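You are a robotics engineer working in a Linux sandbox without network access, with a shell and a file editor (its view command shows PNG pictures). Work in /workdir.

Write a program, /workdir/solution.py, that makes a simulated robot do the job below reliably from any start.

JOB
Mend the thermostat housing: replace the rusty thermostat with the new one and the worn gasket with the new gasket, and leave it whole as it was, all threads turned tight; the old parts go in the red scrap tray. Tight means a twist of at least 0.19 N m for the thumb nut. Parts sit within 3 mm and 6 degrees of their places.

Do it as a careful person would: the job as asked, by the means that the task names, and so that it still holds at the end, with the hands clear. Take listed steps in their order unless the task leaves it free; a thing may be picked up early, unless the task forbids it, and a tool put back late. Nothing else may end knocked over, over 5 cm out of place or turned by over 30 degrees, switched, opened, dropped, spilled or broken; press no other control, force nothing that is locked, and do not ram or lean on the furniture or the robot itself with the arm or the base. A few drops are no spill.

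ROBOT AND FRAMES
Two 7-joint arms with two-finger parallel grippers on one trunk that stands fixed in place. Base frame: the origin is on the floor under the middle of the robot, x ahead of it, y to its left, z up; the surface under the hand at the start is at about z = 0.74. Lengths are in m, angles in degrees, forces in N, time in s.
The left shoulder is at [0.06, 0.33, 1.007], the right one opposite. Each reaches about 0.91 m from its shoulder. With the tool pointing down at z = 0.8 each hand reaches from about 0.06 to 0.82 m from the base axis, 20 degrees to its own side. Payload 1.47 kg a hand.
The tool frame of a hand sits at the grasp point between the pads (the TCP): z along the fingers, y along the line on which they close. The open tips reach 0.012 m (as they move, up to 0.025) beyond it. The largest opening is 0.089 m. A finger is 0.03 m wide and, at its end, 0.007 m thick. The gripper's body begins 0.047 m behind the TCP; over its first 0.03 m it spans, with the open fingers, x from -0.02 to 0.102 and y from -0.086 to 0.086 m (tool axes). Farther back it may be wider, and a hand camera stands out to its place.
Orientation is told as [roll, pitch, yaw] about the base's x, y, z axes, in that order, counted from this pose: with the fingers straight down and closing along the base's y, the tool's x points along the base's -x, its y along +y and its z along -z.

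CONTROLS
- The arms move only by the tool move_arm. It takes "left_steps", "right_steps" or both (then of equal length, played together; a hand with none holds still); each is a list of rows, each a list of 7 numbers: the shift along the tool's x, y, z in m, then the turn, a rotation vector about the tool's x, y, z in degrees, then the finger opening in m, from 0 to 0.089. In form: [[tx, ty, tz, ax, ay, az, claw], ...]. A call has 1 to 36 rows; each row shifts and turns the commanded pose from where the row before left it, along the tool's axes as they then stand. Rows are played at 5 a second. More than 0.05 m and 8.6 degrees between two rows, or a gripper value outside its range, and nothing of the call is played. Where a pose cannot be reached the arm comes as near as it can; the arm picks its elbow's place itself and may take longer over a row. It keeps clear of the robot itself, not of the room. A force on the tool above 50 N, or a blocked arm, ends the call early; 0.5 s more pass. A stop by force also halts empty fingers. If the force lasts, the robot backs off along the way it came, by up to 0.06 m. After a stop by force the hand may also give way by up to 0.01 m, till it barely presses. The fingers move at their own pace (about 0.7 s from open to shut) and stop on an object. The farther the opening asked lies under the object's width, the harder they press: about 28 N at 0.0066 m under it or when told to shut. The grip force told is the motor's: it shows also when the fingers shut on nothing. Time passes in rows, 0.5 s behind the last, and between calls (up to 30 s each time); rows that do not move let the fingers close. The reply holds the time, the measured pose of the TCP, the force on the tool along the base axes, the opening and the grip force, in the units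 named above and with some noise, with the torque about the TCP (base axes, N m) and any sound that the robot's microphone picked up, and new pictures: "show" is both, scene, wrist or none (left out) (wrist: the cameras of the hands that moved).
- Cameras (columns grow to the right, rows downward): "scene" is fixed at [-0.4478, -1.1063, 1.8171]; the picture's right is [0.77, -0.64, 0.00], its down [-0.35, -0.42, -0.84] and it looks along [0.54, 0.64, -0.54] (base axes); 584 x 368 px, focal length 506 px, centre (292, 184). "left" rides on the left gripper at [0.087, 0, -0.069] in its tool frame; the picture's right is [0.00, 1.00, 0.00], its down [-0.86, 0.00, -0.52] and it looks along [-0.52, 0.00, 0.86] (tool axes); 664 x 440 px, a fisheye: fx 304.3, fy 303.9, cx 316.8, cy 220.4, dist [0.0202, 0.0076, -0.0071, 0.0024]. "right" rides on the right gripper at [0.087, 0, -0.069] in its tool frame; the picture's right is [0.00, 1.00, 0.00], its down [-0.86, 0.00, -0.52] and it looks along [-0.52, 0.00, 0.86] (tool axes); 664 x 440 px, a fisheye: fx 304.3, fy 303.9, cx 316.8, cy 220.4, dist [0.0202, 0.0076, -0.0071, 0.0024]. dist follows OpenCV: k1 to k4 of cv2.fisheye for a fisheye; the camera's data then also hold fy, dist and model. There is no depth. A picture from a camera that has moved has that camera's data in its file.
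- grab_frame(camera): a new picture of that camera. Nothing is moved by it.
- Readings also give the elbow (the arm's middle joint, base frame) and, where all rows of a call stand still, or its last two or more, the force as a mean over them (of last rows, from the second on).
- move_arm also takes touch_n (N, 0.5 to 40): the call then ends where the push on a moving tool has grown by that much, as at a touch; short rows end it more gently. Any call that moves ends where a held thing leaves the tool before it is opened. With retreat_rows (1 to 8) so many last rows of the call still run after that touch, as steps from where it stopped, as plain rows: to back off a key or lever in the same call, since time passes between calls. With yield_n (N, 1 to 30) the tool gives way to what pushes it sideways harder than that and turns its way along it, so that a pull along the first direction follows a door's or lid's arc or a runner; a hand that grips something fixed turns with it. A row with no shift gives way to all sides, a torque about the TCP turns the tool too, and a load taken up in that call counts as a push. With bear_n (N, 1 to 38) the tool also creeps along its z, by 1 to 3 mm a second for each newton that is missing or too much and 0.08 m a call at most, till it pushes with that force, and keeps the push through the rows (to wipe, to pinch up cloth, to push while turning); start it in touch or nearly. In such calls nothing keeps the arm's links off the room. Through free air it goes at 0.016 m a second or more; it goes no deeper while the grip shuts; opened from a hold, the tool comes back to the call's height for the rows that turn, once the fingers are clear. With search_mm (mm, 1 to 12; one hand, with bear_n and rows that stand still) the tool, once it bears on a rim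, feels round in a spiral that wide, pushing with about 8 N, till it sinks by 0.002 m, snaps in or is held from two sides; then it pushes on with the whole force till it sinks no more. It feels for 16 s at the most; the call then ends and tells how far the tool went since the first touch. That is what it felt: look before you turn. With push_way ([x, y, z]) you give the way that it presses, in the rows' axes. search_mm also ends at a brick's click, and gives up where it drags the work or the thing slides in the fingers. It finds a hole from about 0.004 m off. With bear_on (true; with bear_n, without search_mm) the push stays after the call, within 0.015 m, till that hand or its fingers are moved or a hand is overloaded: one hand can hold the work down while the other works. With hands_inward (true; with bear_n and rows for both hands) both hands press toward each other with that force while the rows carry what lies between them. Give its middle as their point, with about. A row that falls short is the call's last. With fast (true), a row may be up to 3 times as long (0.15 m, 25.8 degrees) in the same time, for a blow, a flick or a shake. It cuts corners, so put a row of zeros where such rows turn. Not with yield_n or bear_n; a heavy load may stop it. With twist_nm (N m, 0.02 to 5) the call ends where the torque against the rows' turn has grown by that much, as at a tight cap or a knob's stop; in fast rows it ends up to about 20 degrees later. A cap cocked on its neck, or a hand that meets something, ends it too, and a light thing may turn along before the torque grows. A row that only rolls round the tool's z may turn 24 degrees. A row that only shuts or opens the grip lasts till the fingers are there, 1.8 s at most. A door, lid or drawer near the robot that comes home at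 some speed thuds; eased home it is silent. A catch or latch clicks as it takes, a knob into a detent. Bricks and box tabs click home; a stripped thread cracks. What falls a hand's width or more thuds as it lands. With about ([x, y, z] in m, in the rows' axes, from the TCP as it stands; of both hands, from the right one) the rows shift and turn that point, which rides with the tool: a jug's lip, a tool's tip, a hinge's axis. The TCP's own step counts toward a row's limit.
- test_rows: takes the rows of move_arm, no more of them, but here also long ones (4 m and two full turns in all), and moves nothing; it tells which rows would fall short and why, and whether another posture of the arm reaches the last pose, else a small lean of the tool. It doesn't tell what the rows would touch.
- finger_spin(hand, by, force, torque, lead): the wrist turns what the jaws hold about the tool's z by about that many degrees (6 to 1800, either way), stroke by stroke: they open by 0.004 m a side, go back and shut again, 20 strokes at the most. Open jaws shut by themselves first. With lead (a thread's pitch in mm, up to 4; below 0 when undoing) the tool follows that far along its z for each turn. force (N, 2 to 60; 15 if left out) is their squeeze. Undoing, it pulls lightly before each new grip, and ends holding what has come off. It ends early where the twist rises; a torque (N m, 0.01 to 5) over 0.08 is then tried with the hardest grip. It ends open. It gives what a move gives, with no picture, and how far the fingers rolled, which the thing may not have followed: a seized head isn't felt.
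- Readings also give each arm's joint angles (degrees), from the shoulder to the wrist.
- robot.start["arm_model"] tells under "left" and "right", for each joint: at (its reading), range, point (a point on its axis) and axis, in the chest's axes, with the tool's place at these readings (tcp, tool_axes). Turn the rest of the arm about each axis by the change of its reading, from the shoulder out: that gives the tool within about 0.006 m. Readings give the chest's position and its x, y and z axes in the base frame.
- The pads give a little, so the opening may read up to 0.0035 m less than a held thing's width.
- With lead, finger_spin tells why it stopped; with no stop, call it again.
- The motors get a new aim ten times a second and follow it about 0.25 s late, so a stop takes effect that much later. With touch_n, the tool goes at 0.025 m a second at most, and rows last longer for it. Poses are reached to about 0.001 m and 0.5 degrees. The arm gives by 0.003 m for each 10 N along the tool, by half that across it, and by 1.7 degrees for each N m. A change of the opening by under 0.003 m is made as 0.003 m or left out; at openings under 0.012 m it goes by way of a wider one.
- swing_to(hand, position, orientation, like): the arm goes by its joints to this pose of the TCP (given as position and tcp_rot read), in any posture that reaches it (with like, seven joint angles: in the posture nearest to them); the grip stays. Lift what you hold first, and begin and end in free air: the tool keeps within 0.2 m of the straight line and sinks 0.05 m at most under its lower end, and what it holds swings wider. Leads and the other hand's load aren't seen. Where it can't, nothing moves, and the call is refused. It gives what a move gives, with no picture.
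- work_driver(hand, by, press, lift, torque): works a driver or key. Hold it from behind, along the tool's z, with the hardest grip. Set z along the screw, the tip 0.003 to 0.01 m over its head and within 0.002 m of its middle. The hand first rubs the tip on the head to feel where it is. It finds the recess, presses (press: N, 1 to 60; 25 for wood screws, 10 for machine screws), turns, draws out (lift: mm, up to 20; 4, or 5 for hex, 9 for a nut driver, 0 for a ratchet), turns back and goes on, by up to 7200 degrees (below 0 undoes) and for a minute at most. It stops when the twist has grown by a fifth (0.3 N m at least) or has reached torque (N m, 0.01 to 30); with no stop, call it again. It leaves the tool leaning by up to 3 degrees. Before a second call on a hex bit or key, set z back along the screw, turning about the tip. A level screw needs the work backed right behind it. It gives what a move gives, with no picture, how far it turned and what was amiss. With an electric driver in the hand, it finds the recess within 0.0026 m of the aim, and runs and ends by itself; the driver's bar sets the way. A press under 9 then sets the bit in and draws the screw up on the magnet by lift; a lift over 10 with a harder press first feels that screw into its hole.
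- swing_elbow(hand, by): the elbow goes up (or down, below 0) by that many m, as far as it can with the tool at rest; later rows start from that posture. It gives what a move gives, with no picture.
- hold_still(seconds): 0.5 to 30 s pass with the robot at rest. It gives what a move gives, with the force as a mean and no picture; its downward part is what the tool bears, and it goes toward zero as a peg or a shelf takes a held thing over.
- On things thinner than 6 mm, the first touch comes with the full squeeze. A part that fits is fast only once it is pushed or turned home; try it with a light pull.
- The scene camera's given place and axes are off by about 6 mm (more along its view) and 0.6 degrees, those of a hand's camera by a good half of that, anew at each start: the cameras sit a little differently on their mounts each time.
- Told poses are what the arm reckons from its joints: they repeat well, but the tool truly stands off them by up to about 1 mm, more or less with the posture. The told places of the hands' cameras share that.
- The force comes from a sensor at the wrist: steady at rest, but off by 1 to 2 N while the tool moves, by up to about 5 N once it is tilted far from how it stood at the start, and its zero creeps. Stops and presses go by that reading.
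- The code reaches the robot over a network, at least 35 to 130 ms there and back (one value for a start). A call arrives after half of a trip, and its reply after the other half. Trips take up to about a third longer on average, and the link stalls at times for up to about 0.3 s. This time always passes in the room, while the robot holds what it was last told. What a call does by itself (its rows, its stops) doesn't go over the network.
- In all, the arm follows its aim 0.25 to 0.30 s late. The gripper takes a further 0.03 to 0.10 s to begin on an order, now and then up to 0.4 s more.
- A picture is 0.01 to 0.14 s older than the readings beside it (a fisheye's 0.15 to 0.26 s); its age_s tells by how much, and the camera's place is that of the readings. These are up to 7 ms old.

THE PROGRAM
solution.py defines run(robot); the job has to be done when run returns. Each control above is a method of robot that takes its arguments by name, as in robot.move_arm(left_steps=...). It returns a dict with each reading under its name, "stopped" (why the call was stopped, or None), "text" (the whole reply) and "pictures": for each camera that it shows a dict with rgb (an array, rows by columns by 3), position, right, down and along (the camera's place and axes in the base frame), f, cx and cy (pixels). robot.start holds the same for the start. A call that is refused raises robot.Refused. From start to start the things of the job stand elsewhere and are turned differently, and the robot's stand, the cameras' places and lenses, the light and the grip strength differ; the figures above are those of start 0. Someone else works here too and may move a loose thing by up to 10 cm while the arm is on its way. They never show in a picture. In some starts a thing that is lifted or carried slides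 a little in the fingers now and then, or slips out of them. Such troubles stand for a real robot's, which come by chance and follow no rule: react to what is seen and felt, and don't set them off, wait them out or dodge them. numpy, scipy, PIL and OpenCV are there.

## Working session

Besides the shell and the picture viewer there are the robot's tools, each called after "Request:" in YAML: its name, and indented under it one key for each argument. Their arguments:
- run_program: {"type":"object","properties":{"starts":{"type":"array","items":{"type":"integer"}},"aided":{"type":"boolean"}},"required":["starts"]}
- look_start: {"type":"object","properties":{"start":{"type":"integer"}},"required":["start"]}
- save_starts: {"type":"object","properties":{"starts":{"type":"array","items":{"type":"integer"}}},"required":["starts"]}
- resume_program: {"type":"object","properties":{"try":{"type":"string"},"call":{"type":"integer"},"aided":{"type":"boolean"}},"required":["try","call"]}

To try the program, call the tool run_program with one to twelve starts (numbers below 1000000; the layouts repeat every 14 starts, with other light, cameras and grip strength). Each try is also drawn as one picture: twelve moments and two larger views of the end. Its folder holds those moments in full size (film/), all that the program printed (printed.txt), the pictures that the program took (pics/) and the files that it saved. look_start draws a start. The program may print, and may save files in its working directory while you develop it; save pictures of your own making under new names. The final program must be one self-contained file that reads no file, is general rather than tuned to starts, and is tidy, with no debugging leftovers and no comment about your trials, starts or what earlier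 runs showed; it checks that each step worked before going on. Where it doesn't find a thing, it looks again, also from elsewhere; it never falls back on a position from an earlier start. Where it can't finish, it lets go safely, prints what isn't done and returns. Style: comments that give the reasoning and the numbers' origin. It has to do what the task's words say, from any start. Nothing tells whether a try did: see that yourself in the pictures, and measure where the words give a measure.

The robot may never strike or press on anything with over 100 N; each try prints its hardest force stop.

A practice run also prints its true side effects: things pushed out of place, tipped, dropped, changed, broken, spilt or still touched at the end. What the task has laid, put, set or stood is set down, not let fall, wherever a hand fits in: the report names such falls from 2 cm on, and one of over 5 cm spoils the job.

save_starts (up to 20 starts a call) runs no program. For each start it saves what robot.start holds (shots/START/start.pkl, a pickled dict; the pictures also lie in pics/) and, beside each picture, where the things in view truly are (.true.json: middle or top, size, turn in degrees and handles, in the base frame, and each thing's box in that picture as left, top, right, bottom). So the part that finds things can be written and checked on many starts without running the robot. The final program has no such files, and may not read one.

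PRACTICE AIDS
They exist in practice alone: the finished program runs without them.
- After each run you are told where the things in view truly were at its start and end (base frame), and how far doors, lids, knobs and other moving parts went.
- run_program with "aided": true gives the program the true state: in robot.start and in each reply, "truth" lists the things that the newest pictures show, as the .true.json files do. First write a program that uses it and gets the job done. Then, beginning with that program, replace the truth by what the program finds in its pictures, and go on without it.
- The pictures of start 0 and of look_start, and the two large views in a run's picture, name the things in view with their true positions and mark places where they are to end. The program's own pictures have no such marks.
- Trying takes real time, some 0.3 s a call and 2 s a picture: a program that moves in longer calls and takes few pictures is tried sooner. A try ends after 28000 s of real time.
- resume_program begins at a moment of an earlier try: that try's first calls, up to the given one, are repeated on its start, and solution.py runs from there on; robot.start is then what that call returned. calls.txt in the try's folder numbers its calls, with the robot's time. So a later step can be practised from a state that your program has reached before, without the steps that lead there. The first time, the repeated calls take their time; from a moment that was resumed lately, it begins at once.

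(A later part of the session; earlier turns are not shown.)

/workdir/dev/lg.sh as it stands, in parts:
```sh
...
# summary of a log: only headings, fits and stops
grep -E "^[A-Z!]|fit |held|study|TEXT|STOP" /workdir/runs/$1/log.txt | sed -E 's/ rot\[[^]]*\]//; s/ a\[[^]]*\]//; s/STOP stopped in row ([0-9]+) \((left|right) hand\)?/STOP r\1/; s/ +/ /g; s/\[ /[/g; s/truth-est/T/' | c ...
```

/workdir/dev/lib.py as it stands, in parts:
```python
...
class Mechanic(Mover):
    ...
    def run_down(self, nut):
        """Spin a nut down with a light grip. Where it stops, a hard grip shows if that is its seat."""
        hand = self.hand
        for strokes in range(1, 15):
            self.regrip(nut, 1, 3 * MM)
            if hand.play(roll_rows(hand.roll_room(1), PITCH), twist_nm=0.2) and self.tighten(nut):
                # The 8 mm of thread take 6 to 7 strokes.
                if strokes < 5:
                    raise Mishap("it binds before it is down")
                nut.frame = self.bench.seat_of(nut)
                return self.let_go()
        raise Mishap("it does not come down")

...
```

Request:
run_program:
  starts: [108,110,100,101,102,103,104,106,107,109,112,117]
  aided: true

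```text
start 108: the program ran to its end; ended at 417 s after 198 calls; force stops 0; side effects: none; picture: runs/021_start108/film.png
truly, at the start (base frame, m): new thermostat middle [0.799, 0.015, 0.763], turned 4.0 degrees; new gasket middle [0.737, -0.276, 0.762], turned -70.0 degrees; water outlet middle [0.7, 0.12, 0.855], turned -90.0 degrees; thumb nut middle [0.695, 0.174, 0.834], turned -90.0 degrees; thumb nut middle [0.695, 0.066, 0.834], turned -90.0 degrees; worn gasket middle [0.695, 0.12, 0.81], turned -90.0 degrees; red scrap tray top [0.638, 0.387, 0.744], turned -100.0 degrees
truly, at the end (base frame, m): new thermostat middle [0.867, 0.031, 0.764], turned 7.0 degrees; new gasket middle [0.737, -0.276, 0.762], turned -70.0 degrees; water outlet middle [0.534, 0.112, 0.787], turned -75.0 degrees; thumb nut middle [0.52, 0.22, 0.756], turned 36.0 degrees; thumb nut middle [0.53, 0.0, 0.756], turned 72.0 degrees; rusty thermostat middle [0.655, 0.312, 0.767], turned -70.0 degrees; worn gasket middle [0.644, 0.415, 0.75], turned -100.0 degrees; red scrap tray top [0.638, 0.387, 0.744], turned -100.0 degrees
new thermostat: the fingers missed it; trying again
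Stopped, because the new thermostat is out of reach. Not done: fit the new thermostat; fit the new gasket; fit the water outlet; fit the left thumb nut; fit the right thumb nut; make sure that the left thumb nut is tight; make sure that the right thumb nut is tight.

start 110: the program ran to its end; ended at 799 s after 420 calls; force stops 0; side effects: none; picture: runs/021_start110/film.png
truly, at the start (base frame, m): new thermostat middle [0.449, 0.012, 0.763], turned -144.0 degrees; new gasket middle [0.802, -0.242, 0.757], turned 39.0 degrees; water outlet middle [0.7, 0.17, 0.855], turned -90.0 degrees; thumb nut middle [0.695, 0.224, 0.834], turned -90.0 degrees; thumb nut middle [0.695, 0.116, 0.834], turned -90.0 degrees; worn gasket middle [0.695, 0.17, 0.81], turned -90.0 degrees; red scrap tray top [0.643, 0.434, 0.744], turned -104.0 degrees
truly, at the end (base frame, m): new gasket middle [0.695, 0.169, 0.81], turned 90.0 degrees; water outlet middle [0.7, 0.17, 0.855], turned -90.0 degrees; thumb nut middle [0.695, 0.224, 0.834], turned 10.0 degrees; thumb nut middle [0.695, 0.116, 0.834], turned 94.0 degrees; rusty thermostat middle [0.655, 0.359, 0.767], turned -74.0 degrees; worn gasket middle [0.651, 0.461, 0.75], turned -105.0 degrees; red scrap tray top [0.643, 0.434, 0.744], turned -104.0 degrees
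The housing is mended.

start 100: the program ran to its end; ended at 747 s after 409 calls; force stops 0; side effects: none; picture: runs/021_start100/film.png
truly, at the start (base frame, m): new thermostat middle [0.466, -0.072, 0.763], turned -80.0 degrees; new gasket middle [0.661, -0.432, 0.756], turned -80.0 degrees; water outlet middle [0.65, 0.02, 0.855], turned -90.0 degrees; thumb nut middle [0.645, 0.074, 0.834], turned -90.0 degrees; thumb nut middle [0.645, -0.034, 0.834], turned -90.0 degrees; worn gasket middle [0.645, 0.02, 0.81], turned -90.0 degrees; red scrap tray top [0.777, 0.227, 0.744], turned -84.0 degrees; drilled block middle [0.625, -0.19, 0.756], turned -90.0 degrees
truly, at the end (base frame, m): new gasket middle [0.645, 0.021, 0.81], turned -90.0 degrees; water outlet middle [0.65, 0.021, 0.855], turned -90.0 degrees; thumb nut middle [0.645, 0.074, 0.834], turned 20.0 degrees; thumb nut middle [0.645, -0.034, 0.834], turned 44.0 degrees; rusty thermostat middle [0.754, 0.153, 0.767], turned -54.0 degrees; worn gasket middle [0.775, 0.255, 0.75], turned -84.0 degrees; red scrap tray top [0.777, 0.227, 0.744], turned -84.0 degrees; belt pulley middle [0.517, -0.38, 0.749], turned -92.0 degrees
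The housing is mended.

start 101: the program ran to its end; ended at 785 s after 422 calls; force stops 0; side effects: none; picture: runs/021_start101/film.png
truly, at the start (base frame, m): new thermostat middle [0.647, -0.119, 0.763], turned -94.0 degrees; new gasket middle [0.344, -0.305, 0.756], turned 22.0 degrees; water outlet middle [0.55, -0.03, 0.855], turned -90.0 degrees; thumb nut middle [0.545, 0.024, 0.834], turned -90.0 degrees; thumb nut middle [0.545, -0.084, 0.834], turned -90.0 degrees; worn gasket middle [0.545, -0.03, 0.81], turned -90.0 degrees; red scrap tray top [0.575, 0.211, 0.744], turned -126.0 degrees; red scrap tray middle [0.575, 0.211, 0.752], turned -126.0 degrees; belt pulley middle [0.302, -0.341, 0.749], turned -93.0 degrees
truly, at the end (base frame, m): water outlet middle [0.549, -0.031, 0.855], turned -90.0 degrees; thumb nut middle [0.545, 0.024, 0.834], turned 16.0 degrees; rusty thermostat middle [0.559, 0.137, 0.767], turned -66.0 degrees; worn gasket middle [0.593, 0.233, 0.75], turned 53.0 degrees; belt pulley middle [0.302, -0.341, 0.749], turned -93.0 degrees; ribbed board middle [0.54, -0.405, 0.748], turned -90.0 degrees
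The housing is mended.

start 102: the program ran to its end; ended at 1184 s after 623 calls; force stops 0; side effects: none; picture: runs/021_start102/film.png
truly, at the start (base frame, m): new thermostat middle [0.485, 0.088, 0.763], turned -166.0 degrees; new gasket middle [0.628, -0.265, 0.757], turned -63.0 degrees; water outlet middle [0.6, 0.17, 0.855], turned -90.0 degrees; thumb nut middle [0.595, 0.224, 0.834], turned -90.0 degrees; thumb nut middle [0.595, 0.116, 0.834], turned -90.0 degrees; worn gasket middle [0.595, 0.17, 0.81], turned -90.0 degrees; red scrap tray top [0.562, 0.42, 0.744], turned -50.0 degrees; red scrap tray middle [0.562, 0.42, 0.752], turned -50.0 degrees
truly, at the end (base frame, m): new gasket middle [0.595, 0.171, 0.81], turned -90.0 degrees; water outlet middle [0.599, 0.17, 0.855], turned -90.0 degrees; thumb nut middle [0.595, 0.224, 0.834], turned 32.0 degrees; thumb nut middle [0.595, 0.116, 0.834], turned 81.0 degrees; rusty thermostat middle [0.494, 0.456, 0.767], turned -51.0 degrees; worn gasket middle [0.581, 0.399, 0.75], turned -51.0 degrees; red scrap tray top [0.562, 0.42, 0.744], turned -50.0 degrees; red scrap tray middle [0.562, 0.42, 0.752], turned -50.0 degrees; belt pulley middle [0.467, -0.23, 0.749], turned -92.0 degrees
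The housing is mended.

start 103: the program ran to its end; ended at 774 s after 415 calls; force stops 0; side effects: none; picture: runs/021_start103/film.png
truly, at the start (base frame, m): new thermostat middle [0.611, -0.226, 0.763], turned -79.0 degrees; new gasket middle [0.596, -0.473, 0.757], turned 90.0 degrees; water outlet middle [0.55, -0.03, 0.855], turned -90.0 degrees; thumb nut middle [0.545, 0.024, 0.834], turned -90.0 degrees; thumb nut middle [0.545, -0.084, 0.834], turned -90.0 degrees; worn gasket middle [0.545, -0.03, 0.81], turned -90.0 degrees; red scrap tray top [0.61, 0.243, 0.744], turned -72.0 degrees; red scrap tray middle [0.61, 0.243, 0.752], turned -72.0 degrees
truly, at the end (base frame, m): new gasket middle [0.544, -0.03, 0.81], turned 90.0 degrees; water outlet middle [0.549, -0.031, 0.855], turned -90.0 degrees; thumb nut middle [0.545, 0.024, 0.834], turned 35.0 degrees; thumb nut middle [0.545, -0.084, 0.834], turned 100.0 degrees; rusty thermostat middle [0.603, 0.167, 0.767], turned -72.0 degrees; worn gasket middle [0.602, 0.27, 0.75], turned 108.0 degrees; red scrap tray top [0.61, 0.243, 0.744], turned -72.0 degrees; belt pulley middle [0.417, -0.43, 0.749], turned -92.0 degrees; ribbed board middle [0.555, -0.417, 0.748], turned -60.0 degrees
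The housing is mended.

start 104: the program ran to its end; ended at 977 s after 489 calls; force stops 0; side effects: none; picture: runs/021_start104/film.png
truly, at the start (base frame, m): new thermostat middle [0.466, 0.053, 0.763], turned 147.0 degrees; new gasket middle [0.678, -0.242, 0.757], turned 103.0 degrees; water outlet middle [0.65, 0.17, 0.855], turned -90.0 degrees; thumb nut middle [0.645, 0.224, 0.834], turned -90.0 degrees; thumb nut middle [0.645, 0.116, 0.834], turned -90.0 degrees; worn gasket middle [0.645, 0.17, 0.81], turned -90.0 degrees; red scrap tray top [0.751, 0.452, 0.744], turned -121.0 degrees; belt pulley middle [0.517, -0.23, 0.749], turned -92.0 degrees
truly, at the end (base frame, m): new gasket middle [0.645, 0.169, 0.81], turned -90.0 degrees; water outlet middle [0.649, 0.169, 0.855], turned -90.0 degrees; thumb nut middle [0.645, 0.224, 0.834], turned -9.0 degrees; thumb nut middle [0.645, 0.116, 0.834], turned 88.0 degrees; rusty thermostat middle [0.762, 0.527, 0.767], turned -1.0 degrees; worn gasket middle [0.743, 0.424, 0.75], turned -121.0 degrees; red scrap tray top [0.751, 0.452, 0.744], turned -121.0 degrees
The housing is mended.

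start 106: the program ran to its end; ended at 763 s after 405 calls; force stops 0; side effects: none; picture: runs/021_start106/film.png
truly, at the start (base frame, m): new thermostat middle [0.41, -0.083, 0.763], turned -2.0 degrees; new gasket middle [0.734, -0.363, 0.755], turned -59.0 degrees; water outlet middle [0.6, 0.07, 0.855], turned -90.0 degrees; thumb nut middle [0.595, 0.124, 0.834], turned -90.0 degrees; thumb nut middle [0.595, 0.016, 0.834], turned -90.0 degrees; worn gasket middle [0.595, 0.07, 0.81], turned -90.0 degrees; red scrap tray top [0.602, 0.318, 0.744], turned -77.0 degrees; drilled block middle [0.575, -0.14, 0.756], turned -90.0 degrees; belt pulley middle [0.467, -0.33, 0.749], turned -92.0 degrees
truly, at the end (base frame, m): new gasket middle [0.594, 0.069, 0.81], turned -90.0 degrees; water outlet middle [0.599, 0.069, 0.855], turned -90.0 degrees; thumb nut middle [0.595, 0.124, 0.834], turned 22.0 degrees; thumb nut middle [0.595, 0.016, 0.834], turned 98.0 degrees; rusty thermostat middle [0.59, 0.244, 0.767], turned -77.0 degrees; worn gasket middle [0.597, 0.346, 0.75], turned -77.0 degrees; belt pulley middle [0.467, -0.33, 0.749], turned -92.0 degrees
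new gasket: it has been moved; trying again
The housing is mended.

start 107: the program ran to its end; ended at 772 s after 401 calls; force stops 0; side effects: none; picture: runs/021_start107/film.png
truly, at the start (base frame, m): new thermostat middle [0.485, -0.355, 0.763], turned 122.0 degrees; new gasket middle [0.542, -0.5, 0.762], turned 105.0 degrees; water outlet middle [0.6, -0.03, 0.855], turned -90.0 degrees; thumb nut middle [0.595, 0.024, 0.834], turned -90.0 degrees; thumb nut middle [0.595, -0.084, 0.834], turned -90.0 degrees; worn gasket middle [0.595, -0.03, 0.81], turned -90.0 degrees; red scrap tray top [0.664, 0.199, 0.744], turned -54.0 degrees
truly, at the end (base frame, m): new gasket middle [0.595, -0.03, 0.81], turned 90.0 degrees; water outlet middle [0.6, -0.03, 0.855], turned -90.0 degrees; thumb nut middle [0.595, 0.024, 0.834], turned 38.0 degrees; thumb nut middle [0.595, -0.084, 0.834], turned 149.0 degrees; rusty thermostat middle [0.683, 0.123, 0.767], turned -84.0 degrees; worn gasket middle [0.649, 0.218, 0.75], turned -55.0 degrees; red scrap tray top [0.664, 0.199, 0.744], turned -54.0 degrees; belt pulley middle [0.495, -0.499, 0.749], turned -69.0 degrees; ribbed board middle [0.597, -0.427, 0.748], turned -66.0 degrees
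The housing is mended.

start 109: the program ran to its end; ended at 940 s after 477 calls; force stops 0; side effects: none; picture: runs/021_start109/film.png
truly, at the start (base frame, m): new thermostat middle [0.426, -0.1, 0.763], turned -71.0 degrees; new gasket middle [0.555, -0.39, 0.757], turned 34.0 degrees; water outlet middle [0.6, 0.02, 0.855], turned -90.0 degrees; thumb nut middle [0.595, 0.074, 0.834], turned -90.0 degrees; thumb nut middle [0.595, -0.034, 0.834], turned -90.0 degrees; worn gasket middle [0.595, 0.02, 0.81], turned -90.0 degrees; red scrap tray top [0.484, 0.298, 0.744], turned -59.0 degrees; red scrap tray middle [0.484, 0.298, 0.752], turned -59.0 degrees
truly, at the end (base frame, m): new gasket middle [0.595, 0.021, 0.81], turned 90.0 degrees; water outlet middle [0.6, 0.02, 0.855], turned -90.0 degrees; thumb nut middle [0.595, 0.074, 0.834], turned -109.0 degrees; thumb nut middle [0.595, -0.034, 0.834], turned -107.0 degrees; rusty thermostat middle [0.474, 0.373, 0.767], turned -28.0 degrees; worn gasket middle [0.495, 0.27, 0.75], turned -59.0 degrees; red scrap tray top [0.484, 0.298, 0.744], turned -59.0 degrees; belt pulley middle [0.467, -0.38, 0.749], turned -92.0 degrees; red scrap tray middle [0.484, 0.298, 0.752], turned -59.0 degrees
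right thumb nut: it slipped out of the fingers; trying again
right thumb nut: it slipped out of the fingers; trying again
The housing is mended.

start 112: the program ran to its end; ended at 818 s after 422 calls; force stops 0; side effects: none; picture: runs/021_start112/film.png
truly, at the start (base frame, m): new thermostat middle [0.439, -0.057, 0.763], turned 178.0 degrees; new gasket middle [0.487, -0.345, 0.746], turned -150.0 degrees; water outlet middle [0.65, 0.12, 0.855], turned -90.0 degrees; thumb nut middle [0.645, 0.174, 0.834], turned -90.0 degrees; thumb nut middle [0.645, 0.066, 0.834], turned -90.0 degrees; worn gasket middle [0.645, 0.12, 0.81], turned -90.0 degrees; red scrap tray top [0.567, 0.419, 0.744], turned -60.0 degrees
truly, at the end (base frame, m): new gasket middle [0.645, 0.12, 0.81], turned 89.0 degrees; water outlet middle [0.65, 0.12, 0.855], turned -90.0 degrees; thumb nut middle [0.645, 0.174, 0.834], turned -47.0 degrees; thumb nut middle [0.645, 0.066, 0.834], turned 100.0 degrees; rusty thermostat middle [0.532, 0.479, 0.767], turned -90.0 degrees; worn gasket middle [0.583, 0.395, 0.75], turned -61.0 degrees; red scrap tray top [0.567, 0.419, 0.744], turned -60.0 degrees; belt pulley middle [0.393, -0.318, 0.749], turned -71.0 degrees; red scrap tray middle [0.567, 0.419, 0.752], turned -60.0 degrees; ribbed board middle [0.499, -0.25, 0.748], turned -69.0 degrees
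water outlet: something lies where it was to go; trying again
new thermostat: it slipped out of the fingers; trying again
The housing is mended.

start 117: the program ran to its end; ended at 742 s after 397 calls; force stops 0; side effects: none; picture: runs/021_start117/film.png
truly, at the start (base frame, m): new thermostat middle [0.611, -0.225, 0.763], turned -79.0 degrees; new gasket middle [0.596, -0.473, 0.757], turned 90.0 degrees; water outlet middle [0.55, -0.03, 0.855], turned -90.0 degrees; thumb nut middle [0.545, 0.024, 0.834], turned -90.0 degrees; thumb nut middle [0.545, -0.084, 0.834], turned -90.0 degrees; worn gasket middle [0.545, -0.03, 0.81], turned -90.0 degrees; red scrap tray top [0.61, 0.244, 0.744], turned -72.0 degrees
truly, at the end (base frame, m): water outlet middle [0.549, -0.03, 0.855], turned -90.0 degrees; thumb nut middle [0.545, 0.024, 0.834], turned 13.0 degrees; rusty thermostat middle [0.604, 0.168, 0.767], turned -71.0 degrees; worn gasket middle [0.608, 0.274, 0.75], turned 108.0 degrees; red scrap tray top [0.61, 0.244, 0.744], turned -72.0 degrees; belt pulley middle [0.417, -0.43, 0.749], turned -92.0 degrees; ribbed board middle [0.555, -0.416, 0.748], turned -60.0 degrees
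The housing is mended.
```

```bash
cd /workdir; awk '/PICK new thermostat/{c++} c>=1' runs/021_start108/log.txt | sed -E 's/ +/ /g; s/\[ /[/g' | cut -c1-200 | head -60
```

```text
PICK new thermostat ('left', 5, 'tool tilt 30', 'goal', array([440., 40., 740.]), 'tilt 0')
 178 360.8 l swing_to -> [787.4 9.8 858. ] rot[0. 29.9 -172.7] w28.4 F[0. 0.5 2.1] T-0.03 J7 48 
 179 361.7 l 1r d[0. 0. 0.] a[0. 0. 0.] show=wrist -> [787.2 10.1 857.9] rot[0. 29.9 -172.6] w28.4 F[-0.2 0.7 1.8] m1.8 T-0.05 J7 48 
 fit new thermostat q0.29 l0.24 s0.26 [799.3 12.2 763.2] yaw 95.8 tilt 0.0 | truth-est [-0.3 2.8 -0.2] yaw 94 tilt 0
 fit new thermostat q0.90 l0.65 s0.76 [799.5 15. 763.1] yaw 94.7 tilt 0.0 | truth-est [-0.5 0. -0.1] yaw 94 tilt 0
 180 363.0 l 2r d[0.1 -4. 0.1] a[-1.4 0. 2.4] -> [786.6 14. 857.3] rot[0. 29.9 -175.1] w28.4 F[-0.4 0.5 1.9] T-0.03 J7 45 
 181 364.0 l 2r d[0.4 0.1 -0. ] a[-0.1 0.1 0.1] -> [787.7 13.6 857.7] rot[0. 29.9 -175.1] w28.4 F[-0.2 0.5 2. ] T-0.03 J7 45 
 182 365.1 l 2r d[-0.4 -0.3 -0.1] a[-0.1 0.1 0.1] -> [786.6 14.1 857.6] rot[0. 29.9 -175.6] w28.4 F[-0.5 0.7 2.2] T-0.05 J7 45 
 183 366.2 l 2r d[0.3 0.1 0.2] a[0.1 0.1 -0.2] -> [787.7 13.8 858.1] rot[0.2 30.3 -175. ] w28.4 F[-0.4 0.6 2. ] T-0.04 J7 46 
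 184 368.7 l 9r d[-22.6 0. 38.9] a[0. 0. 0.] touch_n=5 -> [787.5 14. 812.7] rot[0.2 30.3 -175. ] w28.4 F[-0.3 0.6 2. ] T-0.03 J7 48 
 185 370.4 l 5r d[-5. 0. 8.6] a[0. 0. 0.] touch_n=3 -> [787.4 14. 802.7] rot[0.2 30.3 -175. ] w28.4 F[-0.4 0.5 2.2] T-0.03 J7 48 
 186 371.7 l 1r d[0. 0. 0.] a[0. 0. 0.] -> [787.3 14. 802.8] rot[0.2 30.3 -175. ] w2.4 F[-0.5 0.4 2.1] m2.2 T-0.03 J7 48 
!!! Mishap pick the fingers missed it
FREE_HAND
 187 373.0 l 1r d[0. 0. 0.] a[0. 0. 0.] -> [787.3 14. 802.8] rot[0.2 30.3 -175. ] w27.6 F[-0.4 0.6 2.1] m2.1 T-0.03 J7 48 
 188 375.9 l 11r d[27.7 -0. -47.5] a[0. 0. 0.] touch_n=8 -> [787.3 14. 857.8] rot[0.2 30.3 -175. ] w27.6 F[-0.4 0.4 1.7] T-0.02 J7 46 
FIND new thermostat
 189 377.1 l 1r d[0. 0. 0.] a[0. 0. 0.] -> [787.3 14. 857.6] rot[0.2 30.3 -175. ] w88.8 F[-0.5 0.4 1.6] m1.6 T-0.02 J7 46 
 190 380.8 l swing_to -> [717. 49.9 940.8] rot[-24.1 0. 67.1] w88.8 F[-0.2 0.4 1.7] T-0.01 J7 -90 
 191 381.7 l 1r d[0. 0. 0.] a[0. 0. 0.] show=wrist -> [717.2 49.9 940.8] rot[-24.1 0. 67.1] w88.8 F[0. 0.4 1.6] m1.6 T-0.02 J7 -90 
 192 386.1 l swing_to -> [716.9 50.2 941. ] rot[24.2 0. -113.1] w88.8 F[-0.1 0.6 1.4] T-0.02 J7 89 
 193 387.0 l 1r d[0. 0. 0.] a[0. 0. 0.] show=wrist -> [716.9 50. 940.9] rot[24.2 0. -113.1] w88.8 F[-0.2 0.6 1.5] m1.5 T-0.03 J7 89 
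 fit new thermostat q0.81 l0.57 s0.68 [867.3 30.7 763.1] yaw 96.7 tilt 0.0 | truth-est [-0.3 0.3 0.9] yaw 97 tilt 0
 fit new thermostat q0.80 l0.56 s0.67 [867.3 30.6 763.2] yaw 97.0 tilt 0.5 | truth-est [-0.3 0.4 0.8] yaw 97 tilt 0
 194 400.3 l swing_to -> [808. 52.2 849.7] rot[-32.2 -17.1 44.6] w88.8 F[0.2 0.9 2. ] T-0.07 J7 -118 
 195 401.2 l 1r d[0. 0. 0.] a[0. 0. 0.] show=wrist -> [808. 52.4 850. ] rot[-32.2 -17.1 44.7] w88.8 F[0. 1. 2.1] m2.1 T-0.07 J7 -118 
 196 405.8 l swing_to -> [807.6 52.7 849.6] rot[32. 17. -135.4] w88.8 F[-0.2 1.3 1.7] T-0.08 J7 58 
 197 406.7 l 1r d[0. 0. 0.] a[0. 0. 0.] show=wrist -> [807.8 53.1 849.9] rot[32. 17.1 -135.4] w88.8 F[-0.4 0.9 2.1] m1.9 T-0.05 J7 58 
 fit new thermostat q0.70 l0.67 s0.68 [867.1 30.8 763.5] yaw 98.2 tilt 0.0 | truth-est [-0.1 0.2 0.5] yaw 97 tilt 0
 fit new thermostat q0.73 l0.67 s0.70 [867. 30.8 763.6] yaw 98.6 tilt 0.8 | truth-est [0. 0.2 0.4] yaw 97 tilt 0
FREE_HAND
PARK
 198 417.3 l swing_to -> [299.5 459.8 1080. ] rot[0.1 0. 90.1] w88.8 F[-0.2 -0.2 0.5] T0.01 J7 -118 
END real 576 cpu 32
```

```bash
cd /workdir; for r in 102 104 109 112 106; do echo "== $r"; grep -E "^[A-Z!]" runs/021_start$r/log.txt | uniq -c | sed -E 's/ +/ /g; s/array//; s/tool tilt/tt/' | cut -c1-110 | tr '\n' ';' ; echo; done
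```

```text
== 102
 1 PARK; 1 PICK left thumb nut ('left', 0, 'tt 0', 'goal', ([420., 300., 740.]), 'tilt 0'); 1 UNSCREW left thumb nut; 1 SET_DOWN left thumb nut; 1 PICK right thumb nut ('left', 0, 'tt 0', 'goal', ([410., 10., 740.]), 'tilt 0'); 1 UNSCREW right thumb nut; 1 SET_DOWN right thumb nut; 1 PICK water outlet ('left', 0, 'tt 0', 'goal', ([380., 180., 740.]), 'tilt 0'); 1 SET_DOWN water outlet; 1 PICK worn gasket ('left', 0, 'tt 0', 'goal', ([577., 398., 744.]), 'tilt 0'); 1 SET_DOWN worn gasket; 1 PICK rusty thermostat ('left', 0, 'tt 0', 'goal', ([494., 456., 744.]), 'tilt 0'); 1 SET_DOWN rusty thermostat; 1 PICK new thermostat ('left', 0, 'tt 0', 'goal', ([594., 171., 774.]), 'tilt 0'); 1 INSERT new thermostat; 1 LINE_UP new thermostat; 1 PICK new gasket ('right', 0, 'tt 12', 'goal', ([594., 171., 804.]), 'tilt 0'); 1 PARK; 1 INSERT new gasket; 1 LINE_UP new gasket; 1 PICK water outlet ('left', 0, 'tt 0', 'goal', ([595., 170., 807.]), 'tilt 0'); 1 PARK; 1 INSERT water outlet; 1 LINE_UP water outlet; 1 PICK left thumb nut ('left', 0, 'tt 0', 'goal', ([594., 225., 818.]), 'tilt 0'); 1 SCREW_ON left thumb nut; 1 LINE_UP left thumb nut; 1 RUN_DOWN left thumb nut; 5 TIGHTEN left thumb nut; 1 PICK right thumb nut ('left', 0, 'tt 0', 'goal', ([594., 117., 818.]), 'tilt 0'); 1 SCREW_ON right thumb nut; 1 LINE_UP right thumb nut; 1 RUN_DOWN right thumb nut; 4 TIGHTEN right thumb nut; 1 CHECK_NUT left thumb nut; 9 TIGHTEN left thumb nut; 1 CHECK_NUT right thumb nut; 2 TIGHTEN right thumb nut; 1 FREE_HAND; 1 PARK; 1 END real 1847 cpu 29;
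== 104
 1 PARK; 1 PICK left thumb nut ('left', 0, 'tt 0', 'goal', ([480., 290., 740.]), 'tilt 0'); 1 UNSCREW left thumb nut; 1 SET_DOWN left thumb nut; 1 PICK right thumb nut ('left', 0, 'tt 0', 'goal', ([500., -50., 740.]), 'tilt 0'); 1 UNSCREW right thumb nut; 1 SET_DOWN right thumb nut; 1 PICK water outlet ('left', 0, 'tt 0', 'goal', ([480., 180., 740.]), 'tilt 0'); 1 SET_DOWN water outlet; 1 PICK worn gasket ('left', 0, 'tt 0', 'goal', ([743., 422., 744.]), 'tilt 0'); 1 SET_DOWN worn gasket; 1 PICK rusty thermostat ('left', 1, 'tt 10', 'goal', ([763., 527., 744.]), 'tilt 0'); 1 SET_DOWN rusty thermostat; 1 PICK new thermostat ('left', 0, 'tt 0', 'goal', ([647., 169., 775.]), 'tilt 0'); 1 INSERT new thermostat; 1 LINE_UP new thermostat; 1 PICK new gasket ('right', 0, 'tt 9', 'goal', ([420., 40., 740.]), 'tilt 0'); 1 PARK; 1 SET_DOWN new gasket; 1 PICK new gasket ('left', 0, 'tt 0', 'goal', ([645., 170., 804.]), 'tilt 0'); 1 PARK; 1 INSERT new gasket; 1 LINE_UP new gasket; 1 PICK water outlet ('left', 0, 'tt 0', 'goal', ([647., 169., 809.]), 'tilt 0'); 1 INSERT water outlet; 1 LINE_UP water outlet; 1 PICK left thumb nut ('left', 0, 'tt 0', 'goal', ([647., 223., 819.]), 'tilt 0'); 1 SCREW_ON left thumb nut; 1 LINE_UP left thumb nut; 1 RUN_DOWN left thumb nut; 2 TIGHTEN left thumb nut; 1 PICK right thumb nut ('left', 0, 'tt 0', 'goal', ([647., 115., 819.]), 'tilt 0'); 1 SCREW_ON right thumb nut; 1 LINE_UP right thumb nut; 1 RUN_DOWN right thumb nut; 5 TIGHTEN right thumb nut; 1 CHECK_NUT left thumb nut; 2 TIGHTEN left thumb nut; 1 CHECK_NUT right thumb nut; 1 TIGHTEN right thumb nut; 1 FREE_HAND; 1 PARK; 1 END real 1442 cpu 26;
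== 109
 1 PARK; 1 PICK left thumb nut ('left', 0, 'tt 0', 'goal', ([410., 130., 740.]), 'tilt 0'); 1 UNSCREW left thumb nut; 1 SET_DOWN left thumb nut; 1 PICK right thumb nut ('left', 0, 'tt 0', 'goal', ([ 390., -200., 740.]), 'tilt 0'); 1 UNSCREW right thumb nut; 1 SET_DOWN right thumb nut; 1 !!! Mishap set_down it slipped out of the fingers; 1 FREE_HAND; 1 FIND right thumb nut; 1 PARK; 1 PICK water outlet ('left', 0, 'tt 0', 'goal', ([740., 220., 740.]), 'tilt 0'); 1 PARK; 1 SET_DOWN water outlet; 1 PICK worn gasket ('left', 0, 'tt 0', 'goal', ([493., 269., 744.]), 'tilt 0'); 1 SET_DOWN worn gasket; 1 PICK rusty thermostat ('left', 0, 'tt 0', 'goal', ([474., 373., 744.]), 'tilt 0'); 1 SET_DOWN rusty thermostat; 1 PICK new thermostat ('left', 0, 'tt 0', 'goal', ([595., 20., 775.]), 'tilt 0'); 1 INSERT new thermostat; 1 LINE_UP new thermostat; 1 PICK new gasket ('right', 0, 'tt 9', 'goal', ([595., 20., 804.]), 'tilt 0'); 1 PARK; 1 INSERT new gasket; 1 LINE_UP new gasket; 1 PICK water outlet ('left', 0, 'tt 0', 'goal', ([594., 21., 807.]), 'tilt 0'); 1 PARK; 1 INSERT water outlet; 1 LINE_UP water outlet; 1 PICK left thumb nut ('left', 0, 'tt 0', 'goal', ([595., 74., 818.]), 'tilt 0'); 1 SCREW_ON left thumb nut; 1 LINE_UP left thumb nut; 1 RUN_DOWN left thumb nut; 1 TIGHTEN left thumb nut; 1 PICK right thumb nut ('left', 0, 'tt 0', 'goal', ([595., -34., 818.]), 'tilt 0'); 1 !!! Mishap pick it slipped out of the fingers; 1 FREE_HAND; 1 FIND right thumb nut; 1 PARK; 1 STAND_UP right thumb nut; 1 PICK right thumb nut ('right', 'waist', 'tt 30', 'goal', ([413., -89., 766.]), 'tilt 120'); 1 SET_DOWN right thumb nut; 1 PICK right thumb nut ('right', 'waist', 'tt 30', 'goal', ([ 435., -166., 749.]), 'tilt 80'); 1 SET_DOWN right thumb nut; 1 PICK right thumb nut ('right', 'waist',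 'tt 20', 'goal', ([ 420., -100., 740.]), 'tilt 0'); 1 SET_DOWN right thumb nut; 1 PICK right thumb nut ('right', 0, 'tt 0', 'goal', ([594., -33., 817.]), 'tilt 0'); 1 SCREW_ON right thumb nut; 1 LINE_UP right thumb nut; 1 RUN_DOWN right thumb nut; 1 TIGHTEN right thumb nut; 1 CHECK_NUT left thumb nut; 1 TIGHTEN left thumb nut; 1 CHECK_NUT right thumb nut; 1 TIGHTEN right thumb nut; 1 FREE_HAND; 1 PARK; 1 END real 1340 cpu 51;
== 112
 1 PARK; 1 PICK left thumb nut ('left', 0, 'tt 0', 'goal', ([470., 240., 740.]), 'tilt 0'); 1 UNSCREW left thumb nut; 1 SET_DOWN left thumb nut; 1 PICK right thumb nut ('left', 0, 'tt 0', 'goal', ([490., 30., 740.]), 'tilt 0'); 1 UNSCREW right thumb nut; 1 SET_DOWN right thumb nut; 1 PICK water outlet ('left', 0, 'tt 0', 'goal', ([430., 130., 740.]), 'tilt 0'); 1 SET_DOWN water outlet; 1 !!! Mishap set_down something lies where it was to go; 1 FREE_HAND; 1 SET_DOWN water outlet; 1 PICK worn gasket ('left', 0, 'tt 0', 'goal', ([580., 394., 744.]), 'tilt 0'); 1 SET_DOWN worn gasket; 1 PICK rusty thermostat ('left', 0, 'tt 0', 'goal', ([533., 479., 744.]), 'tilt 0'); 1 SET_DOWN rusty thermostat; 1 PICK new thermostat ('left', 0, 'tt 0', 'goal', ([644., 121., 773.]), 'tilt 0'); 1 !!! Mishap pick it slipped out of the fingers; 1 FREE_HAND; 1 FIND new thermostat; 1 PICK new thermostat ('left', 0, 'tt 0', 'goal', ([644., 121., 773.]), 'tilt 0'); 1 INSERT new thermostat; 1 LINE_UP new thermostat; 1 PICK new gasket ('right', 0, 'tt 1', 'goal', ([644., 121., 803.]), 'tilt 0'); 1 PARK; 1 INSERT new gasket; 1 LINE_UP new gasket; 1 PICK water outlet ('left', 0, 'tt 0', 'goal', ([645., 120., 807.]), 'tilt 0'); 1 PARK; 1 INSERT water outlet; 1 LINE_UP water outlet; 1 PICK left thumb nut ('left', 0, 'tt 0', 'goal', ([644., 175., 817.]), 'tilt 0'); 1 SCREW_ON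 left thumb nut; 1 LINE_UP left thumb nut; 1 RUN_DOWN left thumb nut; 1 TIGHTEN left thumb nut; 1 PICK right thumb nut ('left', 0, 'tt 0', 'goal', ([644., 67., 817.]), 'tilt 0'); 1 SCREW_ON right thumb nut; 1 LINE_UP right thumb nut; 1 RUN_DOWN right thumb nut; 1 TIGHTEN right thumb nut; 1 CHECK_NUT left thumb nut; 1 TIGHTEN left thumb nut; 1 CHECK_NUT right thumb nut; 1 TIGHTEN right thumb nut; 1 FREE_HAND; 1 PARK; 1 END real 1212 cpu 44;
== 106
 1 PARK; 1 PICK left thumb nut ('left', 0, 'tt 0', 'goal', ([430., 190., 740.]), 'tilt 0'); 1 UNSCREW left thumb nut; 1 SET_DOWN left thumb nut; 1 PICK right thumb nut ('left', 0, 'tt 0', 'goal', ([450., 10., 740.]), 'tilt 0'); 1 UNSCREW right thumb nut; 1 SET_DOWN right thumb nut; 1 PICK water outlet ('left', 0, 'tt 0', 'goal', ([370., 90., 740.]), 'tilt 0'); 1 SET_DOWN water outlet; 1 PICK worn gasket ('left', 0, 'tt 0', 'goal', ([596., 346., 744.]), 'tilt 0'); 1 SET_DOWN worn gasket; 1 PICK rusty thermostat ('left', 0, 'tt 0', 'goal', ([589., 244., 744.]), 'tilt 0'); 1 SET_DOWN rusty thermostat; 1 PICK new thermostat ('left', 0, 'tt 0', 'goal', ([595., 71., 775.]), 'tilt 0'); 1 INSERT new thermostat; 1 LINE_UP new thermostat; 1 PICK new gasket ('right', 0, 'tt 9', 'goal', ([595., 71., 804.]), 'tilt 0'); 1 PARK; 1 !!! Mishap pick it has been moved; 1 FREE_HAND; 1 PICK new gasket ('right', 0, 'tt 0', 'goal', ([594., 70., 803.]), 'tilt 0'); 1 INSERT new gasket; 1 LINE_UP new gasket; 1 PICK water outlet ('right', 0, 'tt 0', 'goal', ([594., 70., 807.]), 'tilt 0'); 1 INSERT water outlet; 1 LINE_UP water outlet; 1 PICK left thumb nut ('left', 0, 'tt 0', 'goal', ([594., 124., 817.]), 'tilt 0'); 1 PARK; 1 SCREW_ON left thumb nut; 1 LINE_UP left thumb nut; 1 RUN_DOWN left thumb nut; 1 TIGHTEN left thumb nut; 1 PICK right thumb nut ('left',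 0, 'tt 0', 'goal', ([595., 17., 818.]), 'tilt 0'); 1 SCREW_ON right thumb nut; 1 LINE_UP right thumb nut; 1 RUN_DOWN right thumb nut; 2 TIGHTEN right thumb nut; 1 CHECK_NUT left thumb nut; 1 TIGHTEN left thumb nut; 1 CHECK_NUT right thumb nut; 1 TIGHTEN right thumb nut; 1 FREE_HAND; 1 PARK; 1 END real 1089 cpu 26;
```

```bash
cd /workdir; for r in 021_start102; do echo == $r; grep -E "twist_nm|^TIGHTEN|TEXT|^CHECK|^RUN" runs/$r/log.txt | sed -E 's/ rot\[[^]]*\]//; s/ +/ /g; s/\[ /[/g; s/d\[[^]]*\]//; s/the torque grew.*//; s/a\[0. 0. //; s/twist_nm//;s/stopped in//' | cut -c1-130; done
```

```text
== 021_start102
RUN_DOWN left thumb nut
 287 521.5 l 13r  304.5] =0.2 -> [594.9 224.5 866.4] w25.7 F[-0.4 0.3 0.3] T0.03 J7 -140 
 291 535.1 l 13r  298.7] =0.2 -> [594.4 224.5 865.8] w25.7 F[-1. 1.1 0.2] T0.00 J7 -140 
 295 548.9 l 13r  298.2] =0.2 -> [594.3 224.4 866. ] w25.7 F[-1.8 -0.2 -0.1] T0.02 J7 -140 
 299 558.4 l 13r  298.7] =0.2 -> [595. 224.6 865.3] w25.7 F[-0.3 0.2 -0.1] T0.03 J7 -140 
 303 572.2 l 13r  298.4] =0.2 -> [594.8 224.8 865.4] w25.9 F[-0.7 0.4 0.3] T-0.01 J7 -140 
 307 581.8 l 13r  298.] =0.2 -> [594.2 224.6 865.5] w25.9 F[-2.1 -0.2 2.4] T0.00 J7 -140 
 311 594.8 l 13r  297.6] =0.2 -> [594.9 224.1 864.9] w25.7 F[0.2 -0.3 0. ] T-0.04 J7 -41 STOP  row 10 (left hand): 
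TIGHTEN left thumb nut
 315 603.3 l 8r  32.] =0.3 -> [594.4 225.8 866.9] w25.9 F[1.9 1.9 0.1] T0.11 J7 118 
 316 605.9 l 8r  32.] =0.3 -> [594.9 225.4 867.3] w25.7 F[2.9 1. 0.9] T0.21 J7 86 
 317 608.0 l 8r  32.] =0.3 -> [594.5 224.5 867.2] w25.9 F[3.2 -0.9 0. ] T0.16 J7 57 
 321 618.6 l 13r  310.5] =0.2 -> [594.4 225. 867.1] w25.7 F[-0.3 -0.8 -0.2] T-0.11 J7 106 STOP  row 3 (left hand): 
TIGHTEN left thumb nut
 325 625.7 l 8r  32.] =0.3 -> [593.9 226. 866.7] w25.7 F[-1.6 -0.4 -0.6] T0.19 J7 125 
 326 627.9 l 8r  32.] =0.3 -> [595.1 226.7 866.7] w25.9 F[1.6 0.9 -0.3] T0.13 J7 94 
 327 630.5 l 8r  32.] =0.3 -> [595.3 225.2 867.2] w25.7 F[2.3 -0.7 -0.2] T0.18 J7 64 
 331 636.0 l 13r  311.] =0.2 -> [594.8 226.4 866.8] w25.9 F[0.1 -0.2 -0.1] T-0.11 J7 100 STOP  row 3 (left hand): 
TIGHTEN left thumb nut
 335 642.9 l 8r  32.] =0.3 -> [594.8 225. 865.9] w25.7 F[-0.3 1. -0.2] T0.23 J7 125 
 336 645.0 l 8r  32.] =0.3 -> [595. 224.9 866.2] w25.9 F[1.9 0.5 -0.2] T0.15 J7 94 
 337 647.6 l 8r  32.] =0.3 -> [594.7 224.4 866.5] w25.7 F[3.3 -0.5 0. ] T0.18 J7 65 
 341 657.4 l 13r  310.9] =0.2 -> [594.4 225. 866.5] w25.7 F[0. 3.2 0.1] T-0.10 J7 121 STOP  row 3 (left hand): 
TIGHTEN left thumb nut
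 345 663.7 l 8r  32.] =0.3 -> [594.4 225.4 865.9] w25.9 F[-1.3 1.2 0.3] T0.17 J7 125 
 346 665.9 l 8r  32.] =0.3 -> [594.6 224.7 866. ] w25.9 F[-0.1 0.2 -0.1] T0.11 J7 95 
 347 668.5 l 8r  32.] =0.3 -> [594.6 224.7 866. ] w25.7 F[-0.6 0. 0.5] T0.17 J7 64 
 351 678.5 l 14r  312.5] =0.2 -> [594.7 223.4 866.3] w25.7 F[0.7 -0.5 0.1] T-0.10 J7 106 STOP  row 3 (left hand): 
TIGHTEN left thumb nut
 355 685.9 l 8r  32.] =0.3 -> [594.2 225.8 866.2] w25.7 F[-0.5 0.3 0.2] T0.28 J7 125 
RUN_DOWN right thumb nut
 385 740.4 l 13r  301.1] =0.2 -> [593.5 116.6 866.3] w25.7 F[-2.8 3.5 0.2] T0.02 J7 -137 
 389 754.3 l 13r  295.8] =0.2 -> [594.5 116.4 866.2] w25.7 F[-0.8 2. 0.1] T0.01 J7 -138 
 393 768.0 l 13r  295.8] =0.2 -> [594.8 116.6 865.8] w25.7 F[1. 2.3 -0.1] T0.02 J7 -138 
 397 777.0 l 13r  295.5] =0.2 -> [594.3 116.4 865.8] w25.7 F[-0.1 2.1 -0.1] T-0.02 J7 -137 
 401 790.7 l 13r  295.1] =0.2 -> [594.9 116.6 865.2] w25.7 F[1.3 1.3 0.1] T0.02 J7 -137 
 405 804.4 l 13r  295.] =0.2 -> [594.7 116.5 865.1] w25.7 F[0.9 3.8 0.4] T-0.02 J7 -137 
 409 813.1 l 13r  295.2] =0.2 -> [594. 114.3 864.9] w25.7 F[-1.1 -0.5 0.1] T-0.09 J7 -70 STOP  row 11 (left hand): 
TIGHTEN right thumb nut
 413 821.4 l 8r  32.] =0.3 -> [594.6 118.9 866.5] w25.9 F[-1.3 -0.3 0.3] T0.19 J7 113 
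 414 823.5 l 8r  32.] =0.3 -> [595.9 119. 866.9] w25.7 F[4.4 -0.3 0.1] T0.13 J7 82 
 415 826.1 l 8r  32.] =0.3 -> [595.9 117.1 867.2] w25.9 F[3.6 -2.7 -0.1] T0.20 J7 53 
 419 836.6 l 13r  309.1] =0.2 -> [594.9 119.9 866.8] w25.9 F[-1.4 1.7 0. ] T-0.14 J7 112 STOP  row 3 (left hand): 
TIGHTEN right thumb nut
 423 843.7 l 8r  32.] =0.3 -> [594.6 117.4 866.7] w25.9 F[2.2 3. 0. ] T0.11 J7 125 
 424 846.2 l 8r  32.] =0.3 -> [594.4 116.1 867. ] w25.7 F[3.4 0.3 -0.1] T0.17 J7 95 
 425 848.4 l 8r  32.] =0.3 -> [594.2 116.5 866.9] w25.9 F[-0.5 0.4 0.5] T0.16 J7 65 
 429 858.7 l 13r  311.5] =0.2 -> [593.6 115.6 866.4] w25.7 F[0.4 0.4 0. ] T-0.02 J7 71 STOP  row 5 (left hand): 
TIGHTEN right thumb nut
 433 866.1 l 8r  32.] =0.3 -> [594.7 117.9 866.2] w25.9 F[-1. 0.9 0.5] T0.10 J7 122 
 434 868.7 l 8r  32.] =0.3 -> [595.2 117.6 866.3] w25.7 F[0.9 0.8 0.1] T0.23 J7 93 
 435 870.9 l 8r  32.] =0.3 -> [594.8 116.6 866.4] w25.9 F[1.8 -0.4 0.1] T0.20 J7 63 
 439 881.4 l 13r  310.2] =0.2 -> [594.8 116.5 866.4] w25.7 F[0.5 0.7 0.1] T0.00 J7 72 STOP  row 5 (left hand): 
TIGHTEN right thumb nut
 443 888.8 l 8r  32.] =0.3 -> [594.4 117.9 866.6] w25.9 F[1.2 1.8 0.3] T0.13 J7 123 
 444 891.4 l 8r  32.] =0.3 -> [595. 117. 866.9] w25.7 F[1.5 1.7 -0.2] T0.23 J7 92 
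CHECK_NUT left thumb nut
TIGHTEN left thumb nut
 461 914.9 l 8r  32.] =0.3 -> [594.5 225.3 866.7] w25.7 F[-0.8 1. 0. ] T0.21 J7 124 
 462 917.0 l 8r  32.] =0.3 -> [594.8 224.9 866.9] w25.9 F[2.8 0.9 0.3] T0.21 J7 94 
 463 919.2 l 8r  32.] =0.3 -> [593.8 223.9 867.1] w25.7 F[1.8 -0.3 -0.2] T0.14 J7 63 
TIGHTEN left thumb nut
 475 938.6 l 8r  32.] =0.3 -> [594.4 225.6 866.9] w25.7 F[-0.2 1.3 0. ] T0.20 J7 124 
 476 940.8 l 8r  32.] =0.3 -> [594.7 224.6 867. ] w25.9 F[1.6 0.8 -0.3] T0.16 J7 93 
 477 943.4 l 8r  32.] =0.3 -> [594.7 224.7 867. ] w25.7 F[3.3 0. -0.5] T0.13 J7 63 
TIGHTEN left thumb nut
 492 965.1 l 8r  32.] =0.3 -> [594.6 225.3 866.6] w25.7 F[-0.6 1. 0.3] T0.21 J7 124 
 493 967.3 l 8r  32.] =0.3 -> [594.7 224.7 866.5] w25.9 F[0.6 1.4 -0.5] T0.16 J7 94 
 494 969.5 l 8r  32.] =0.3 -> [594.6 224.6 866.5] w25.7 F[2.9 0.2 0. ] T0.09 J7 63 
TIGHTEN left thumb nut
 509 992.2 l 8r  32.] =0.3 -> [594.5 225.2 866.5] w25.7 F[0.3 0.2 -0.1] T0.14 J7 124 
 510 994.8 l 8r  32.] =0.3 -> [594.7 225.2 866.3] w25.9 F[0.2 1.3 -0.2] T0.17 J7 94 
 511 996.9 l 8r  32.] =0.3 -> [594.6 224.7 866.4] w25.7 F[1.6 0.6 -0.2] T0.09 J7 63 
TIGHTEN left thumb nut
 523 1015.6 l 8r  32.] =0.3 -> [594.3 225. 866.8] w25.7 F[-0.1 1. -0.4] T0.18 J7 124 
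 524 1018.1 l 8r  32.] =0.3 -> [594.4 225.2 866.9] w25.9 F[0.6 1.6 -0.5] T0.19 J7 94 
 525 1020.3 l 8r  32.] =0.3 -> [594.7 224.8 866.9] w25.9 F[2.4 1. -0.6] T0.13 J7 63 
TIGHTEN left thumb nut
 537 1039.1 l 8r  32.] =0.3 -> [594.6 225.1 866.4] w25.7 F[-0.4 1.1 -0.2] T0.16 J7 124 
 538 1041.3 l 8r  32.] =0.3 -> [594.8 225. 866.5] w25.9 F[0.2 1.2 -0.3] T0.23 J7 94 
 539 1043.5 l 8r  32.] =0.3 -> [594.7 224.4 866.5] w25.9 F[2.5 0.4 -0.6] T0.11 J7 63 
TIGHTEN left thumb nut
 554 1066.5 l 8r  32.] =0.3 -> [594.4 225.2 866.3] w25.7 F[-0.3 1.2 -0.2] T0.13 J7 124 
 555 1069.1 l 8r  32.] =0.3 -> [594.7 225.1 866.6] w25.9 F[2.3 1.1 -0.2] T0.22 J7 94 
 556 1071.2 l 8r  32.] =0.3 -> [594.9 224.7 866.5] w25.9 F[1.6 1.7 -0.4] T0.11 J7 64 
TIGHTEN left thumb nut
 568 1090.2 l 8r  32.] =0.3 -> [594.4 225.7 866.3] w25.7 F[-0.3 1. 0. ] T0.12 J7 124 
 569 1092.8 l 8r  32.] =0.3 -> [595. 225.5 866.4] w25.7 F[1.9 1.4 -0.2] T0.24 J7 93 
 570 1095.0 l 8r  32.] =0.3 -> [594.5 224.5 866.6] w25.9 F[2.6 0.7 0.1] T0.14 J7 62 
TIGHTEN left thumb nut
 584 1118.1 l 8r  32.] =0.3 -> [594.2 225.5 866.5] w25.7 F[0. 1.2 -0.2] T0.11 J7 124 
 585 1121.1 l 8r  32.] =0.3 -> [594.6 224.9 866.6] w25.7 F[2.5 0.6 -0.1] T0.24 J7 94 
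CHECK_NUT right thumb nut
TIGHTEN right thumb nut
 602 1146.5 l 8r  32.] =0.3 -> [594.5 117.9 866.9] w25.9 F[1.7 2.4 0. ] T0.21 J7 124 
 603 1148.7 l 8r  32.] =0.3 -> [594.8 117.2 866.7] w25.7 F[-0.3 2. 0.6] T0.11 J7 94 
 604 1151.3 l 8r  32.] =0.3 -> [594.4 116.3 866.8] w25.9 F[0.8 -0.4 0.4] T0.18 J7 63 
TIGHTEN right thumb nut
 619 1173.2 l 8r  32.] =0.3 -> [594.4 117.4 866.8] w25.9 F[2. 2.8 0. ] T0.20 J7 123 
```

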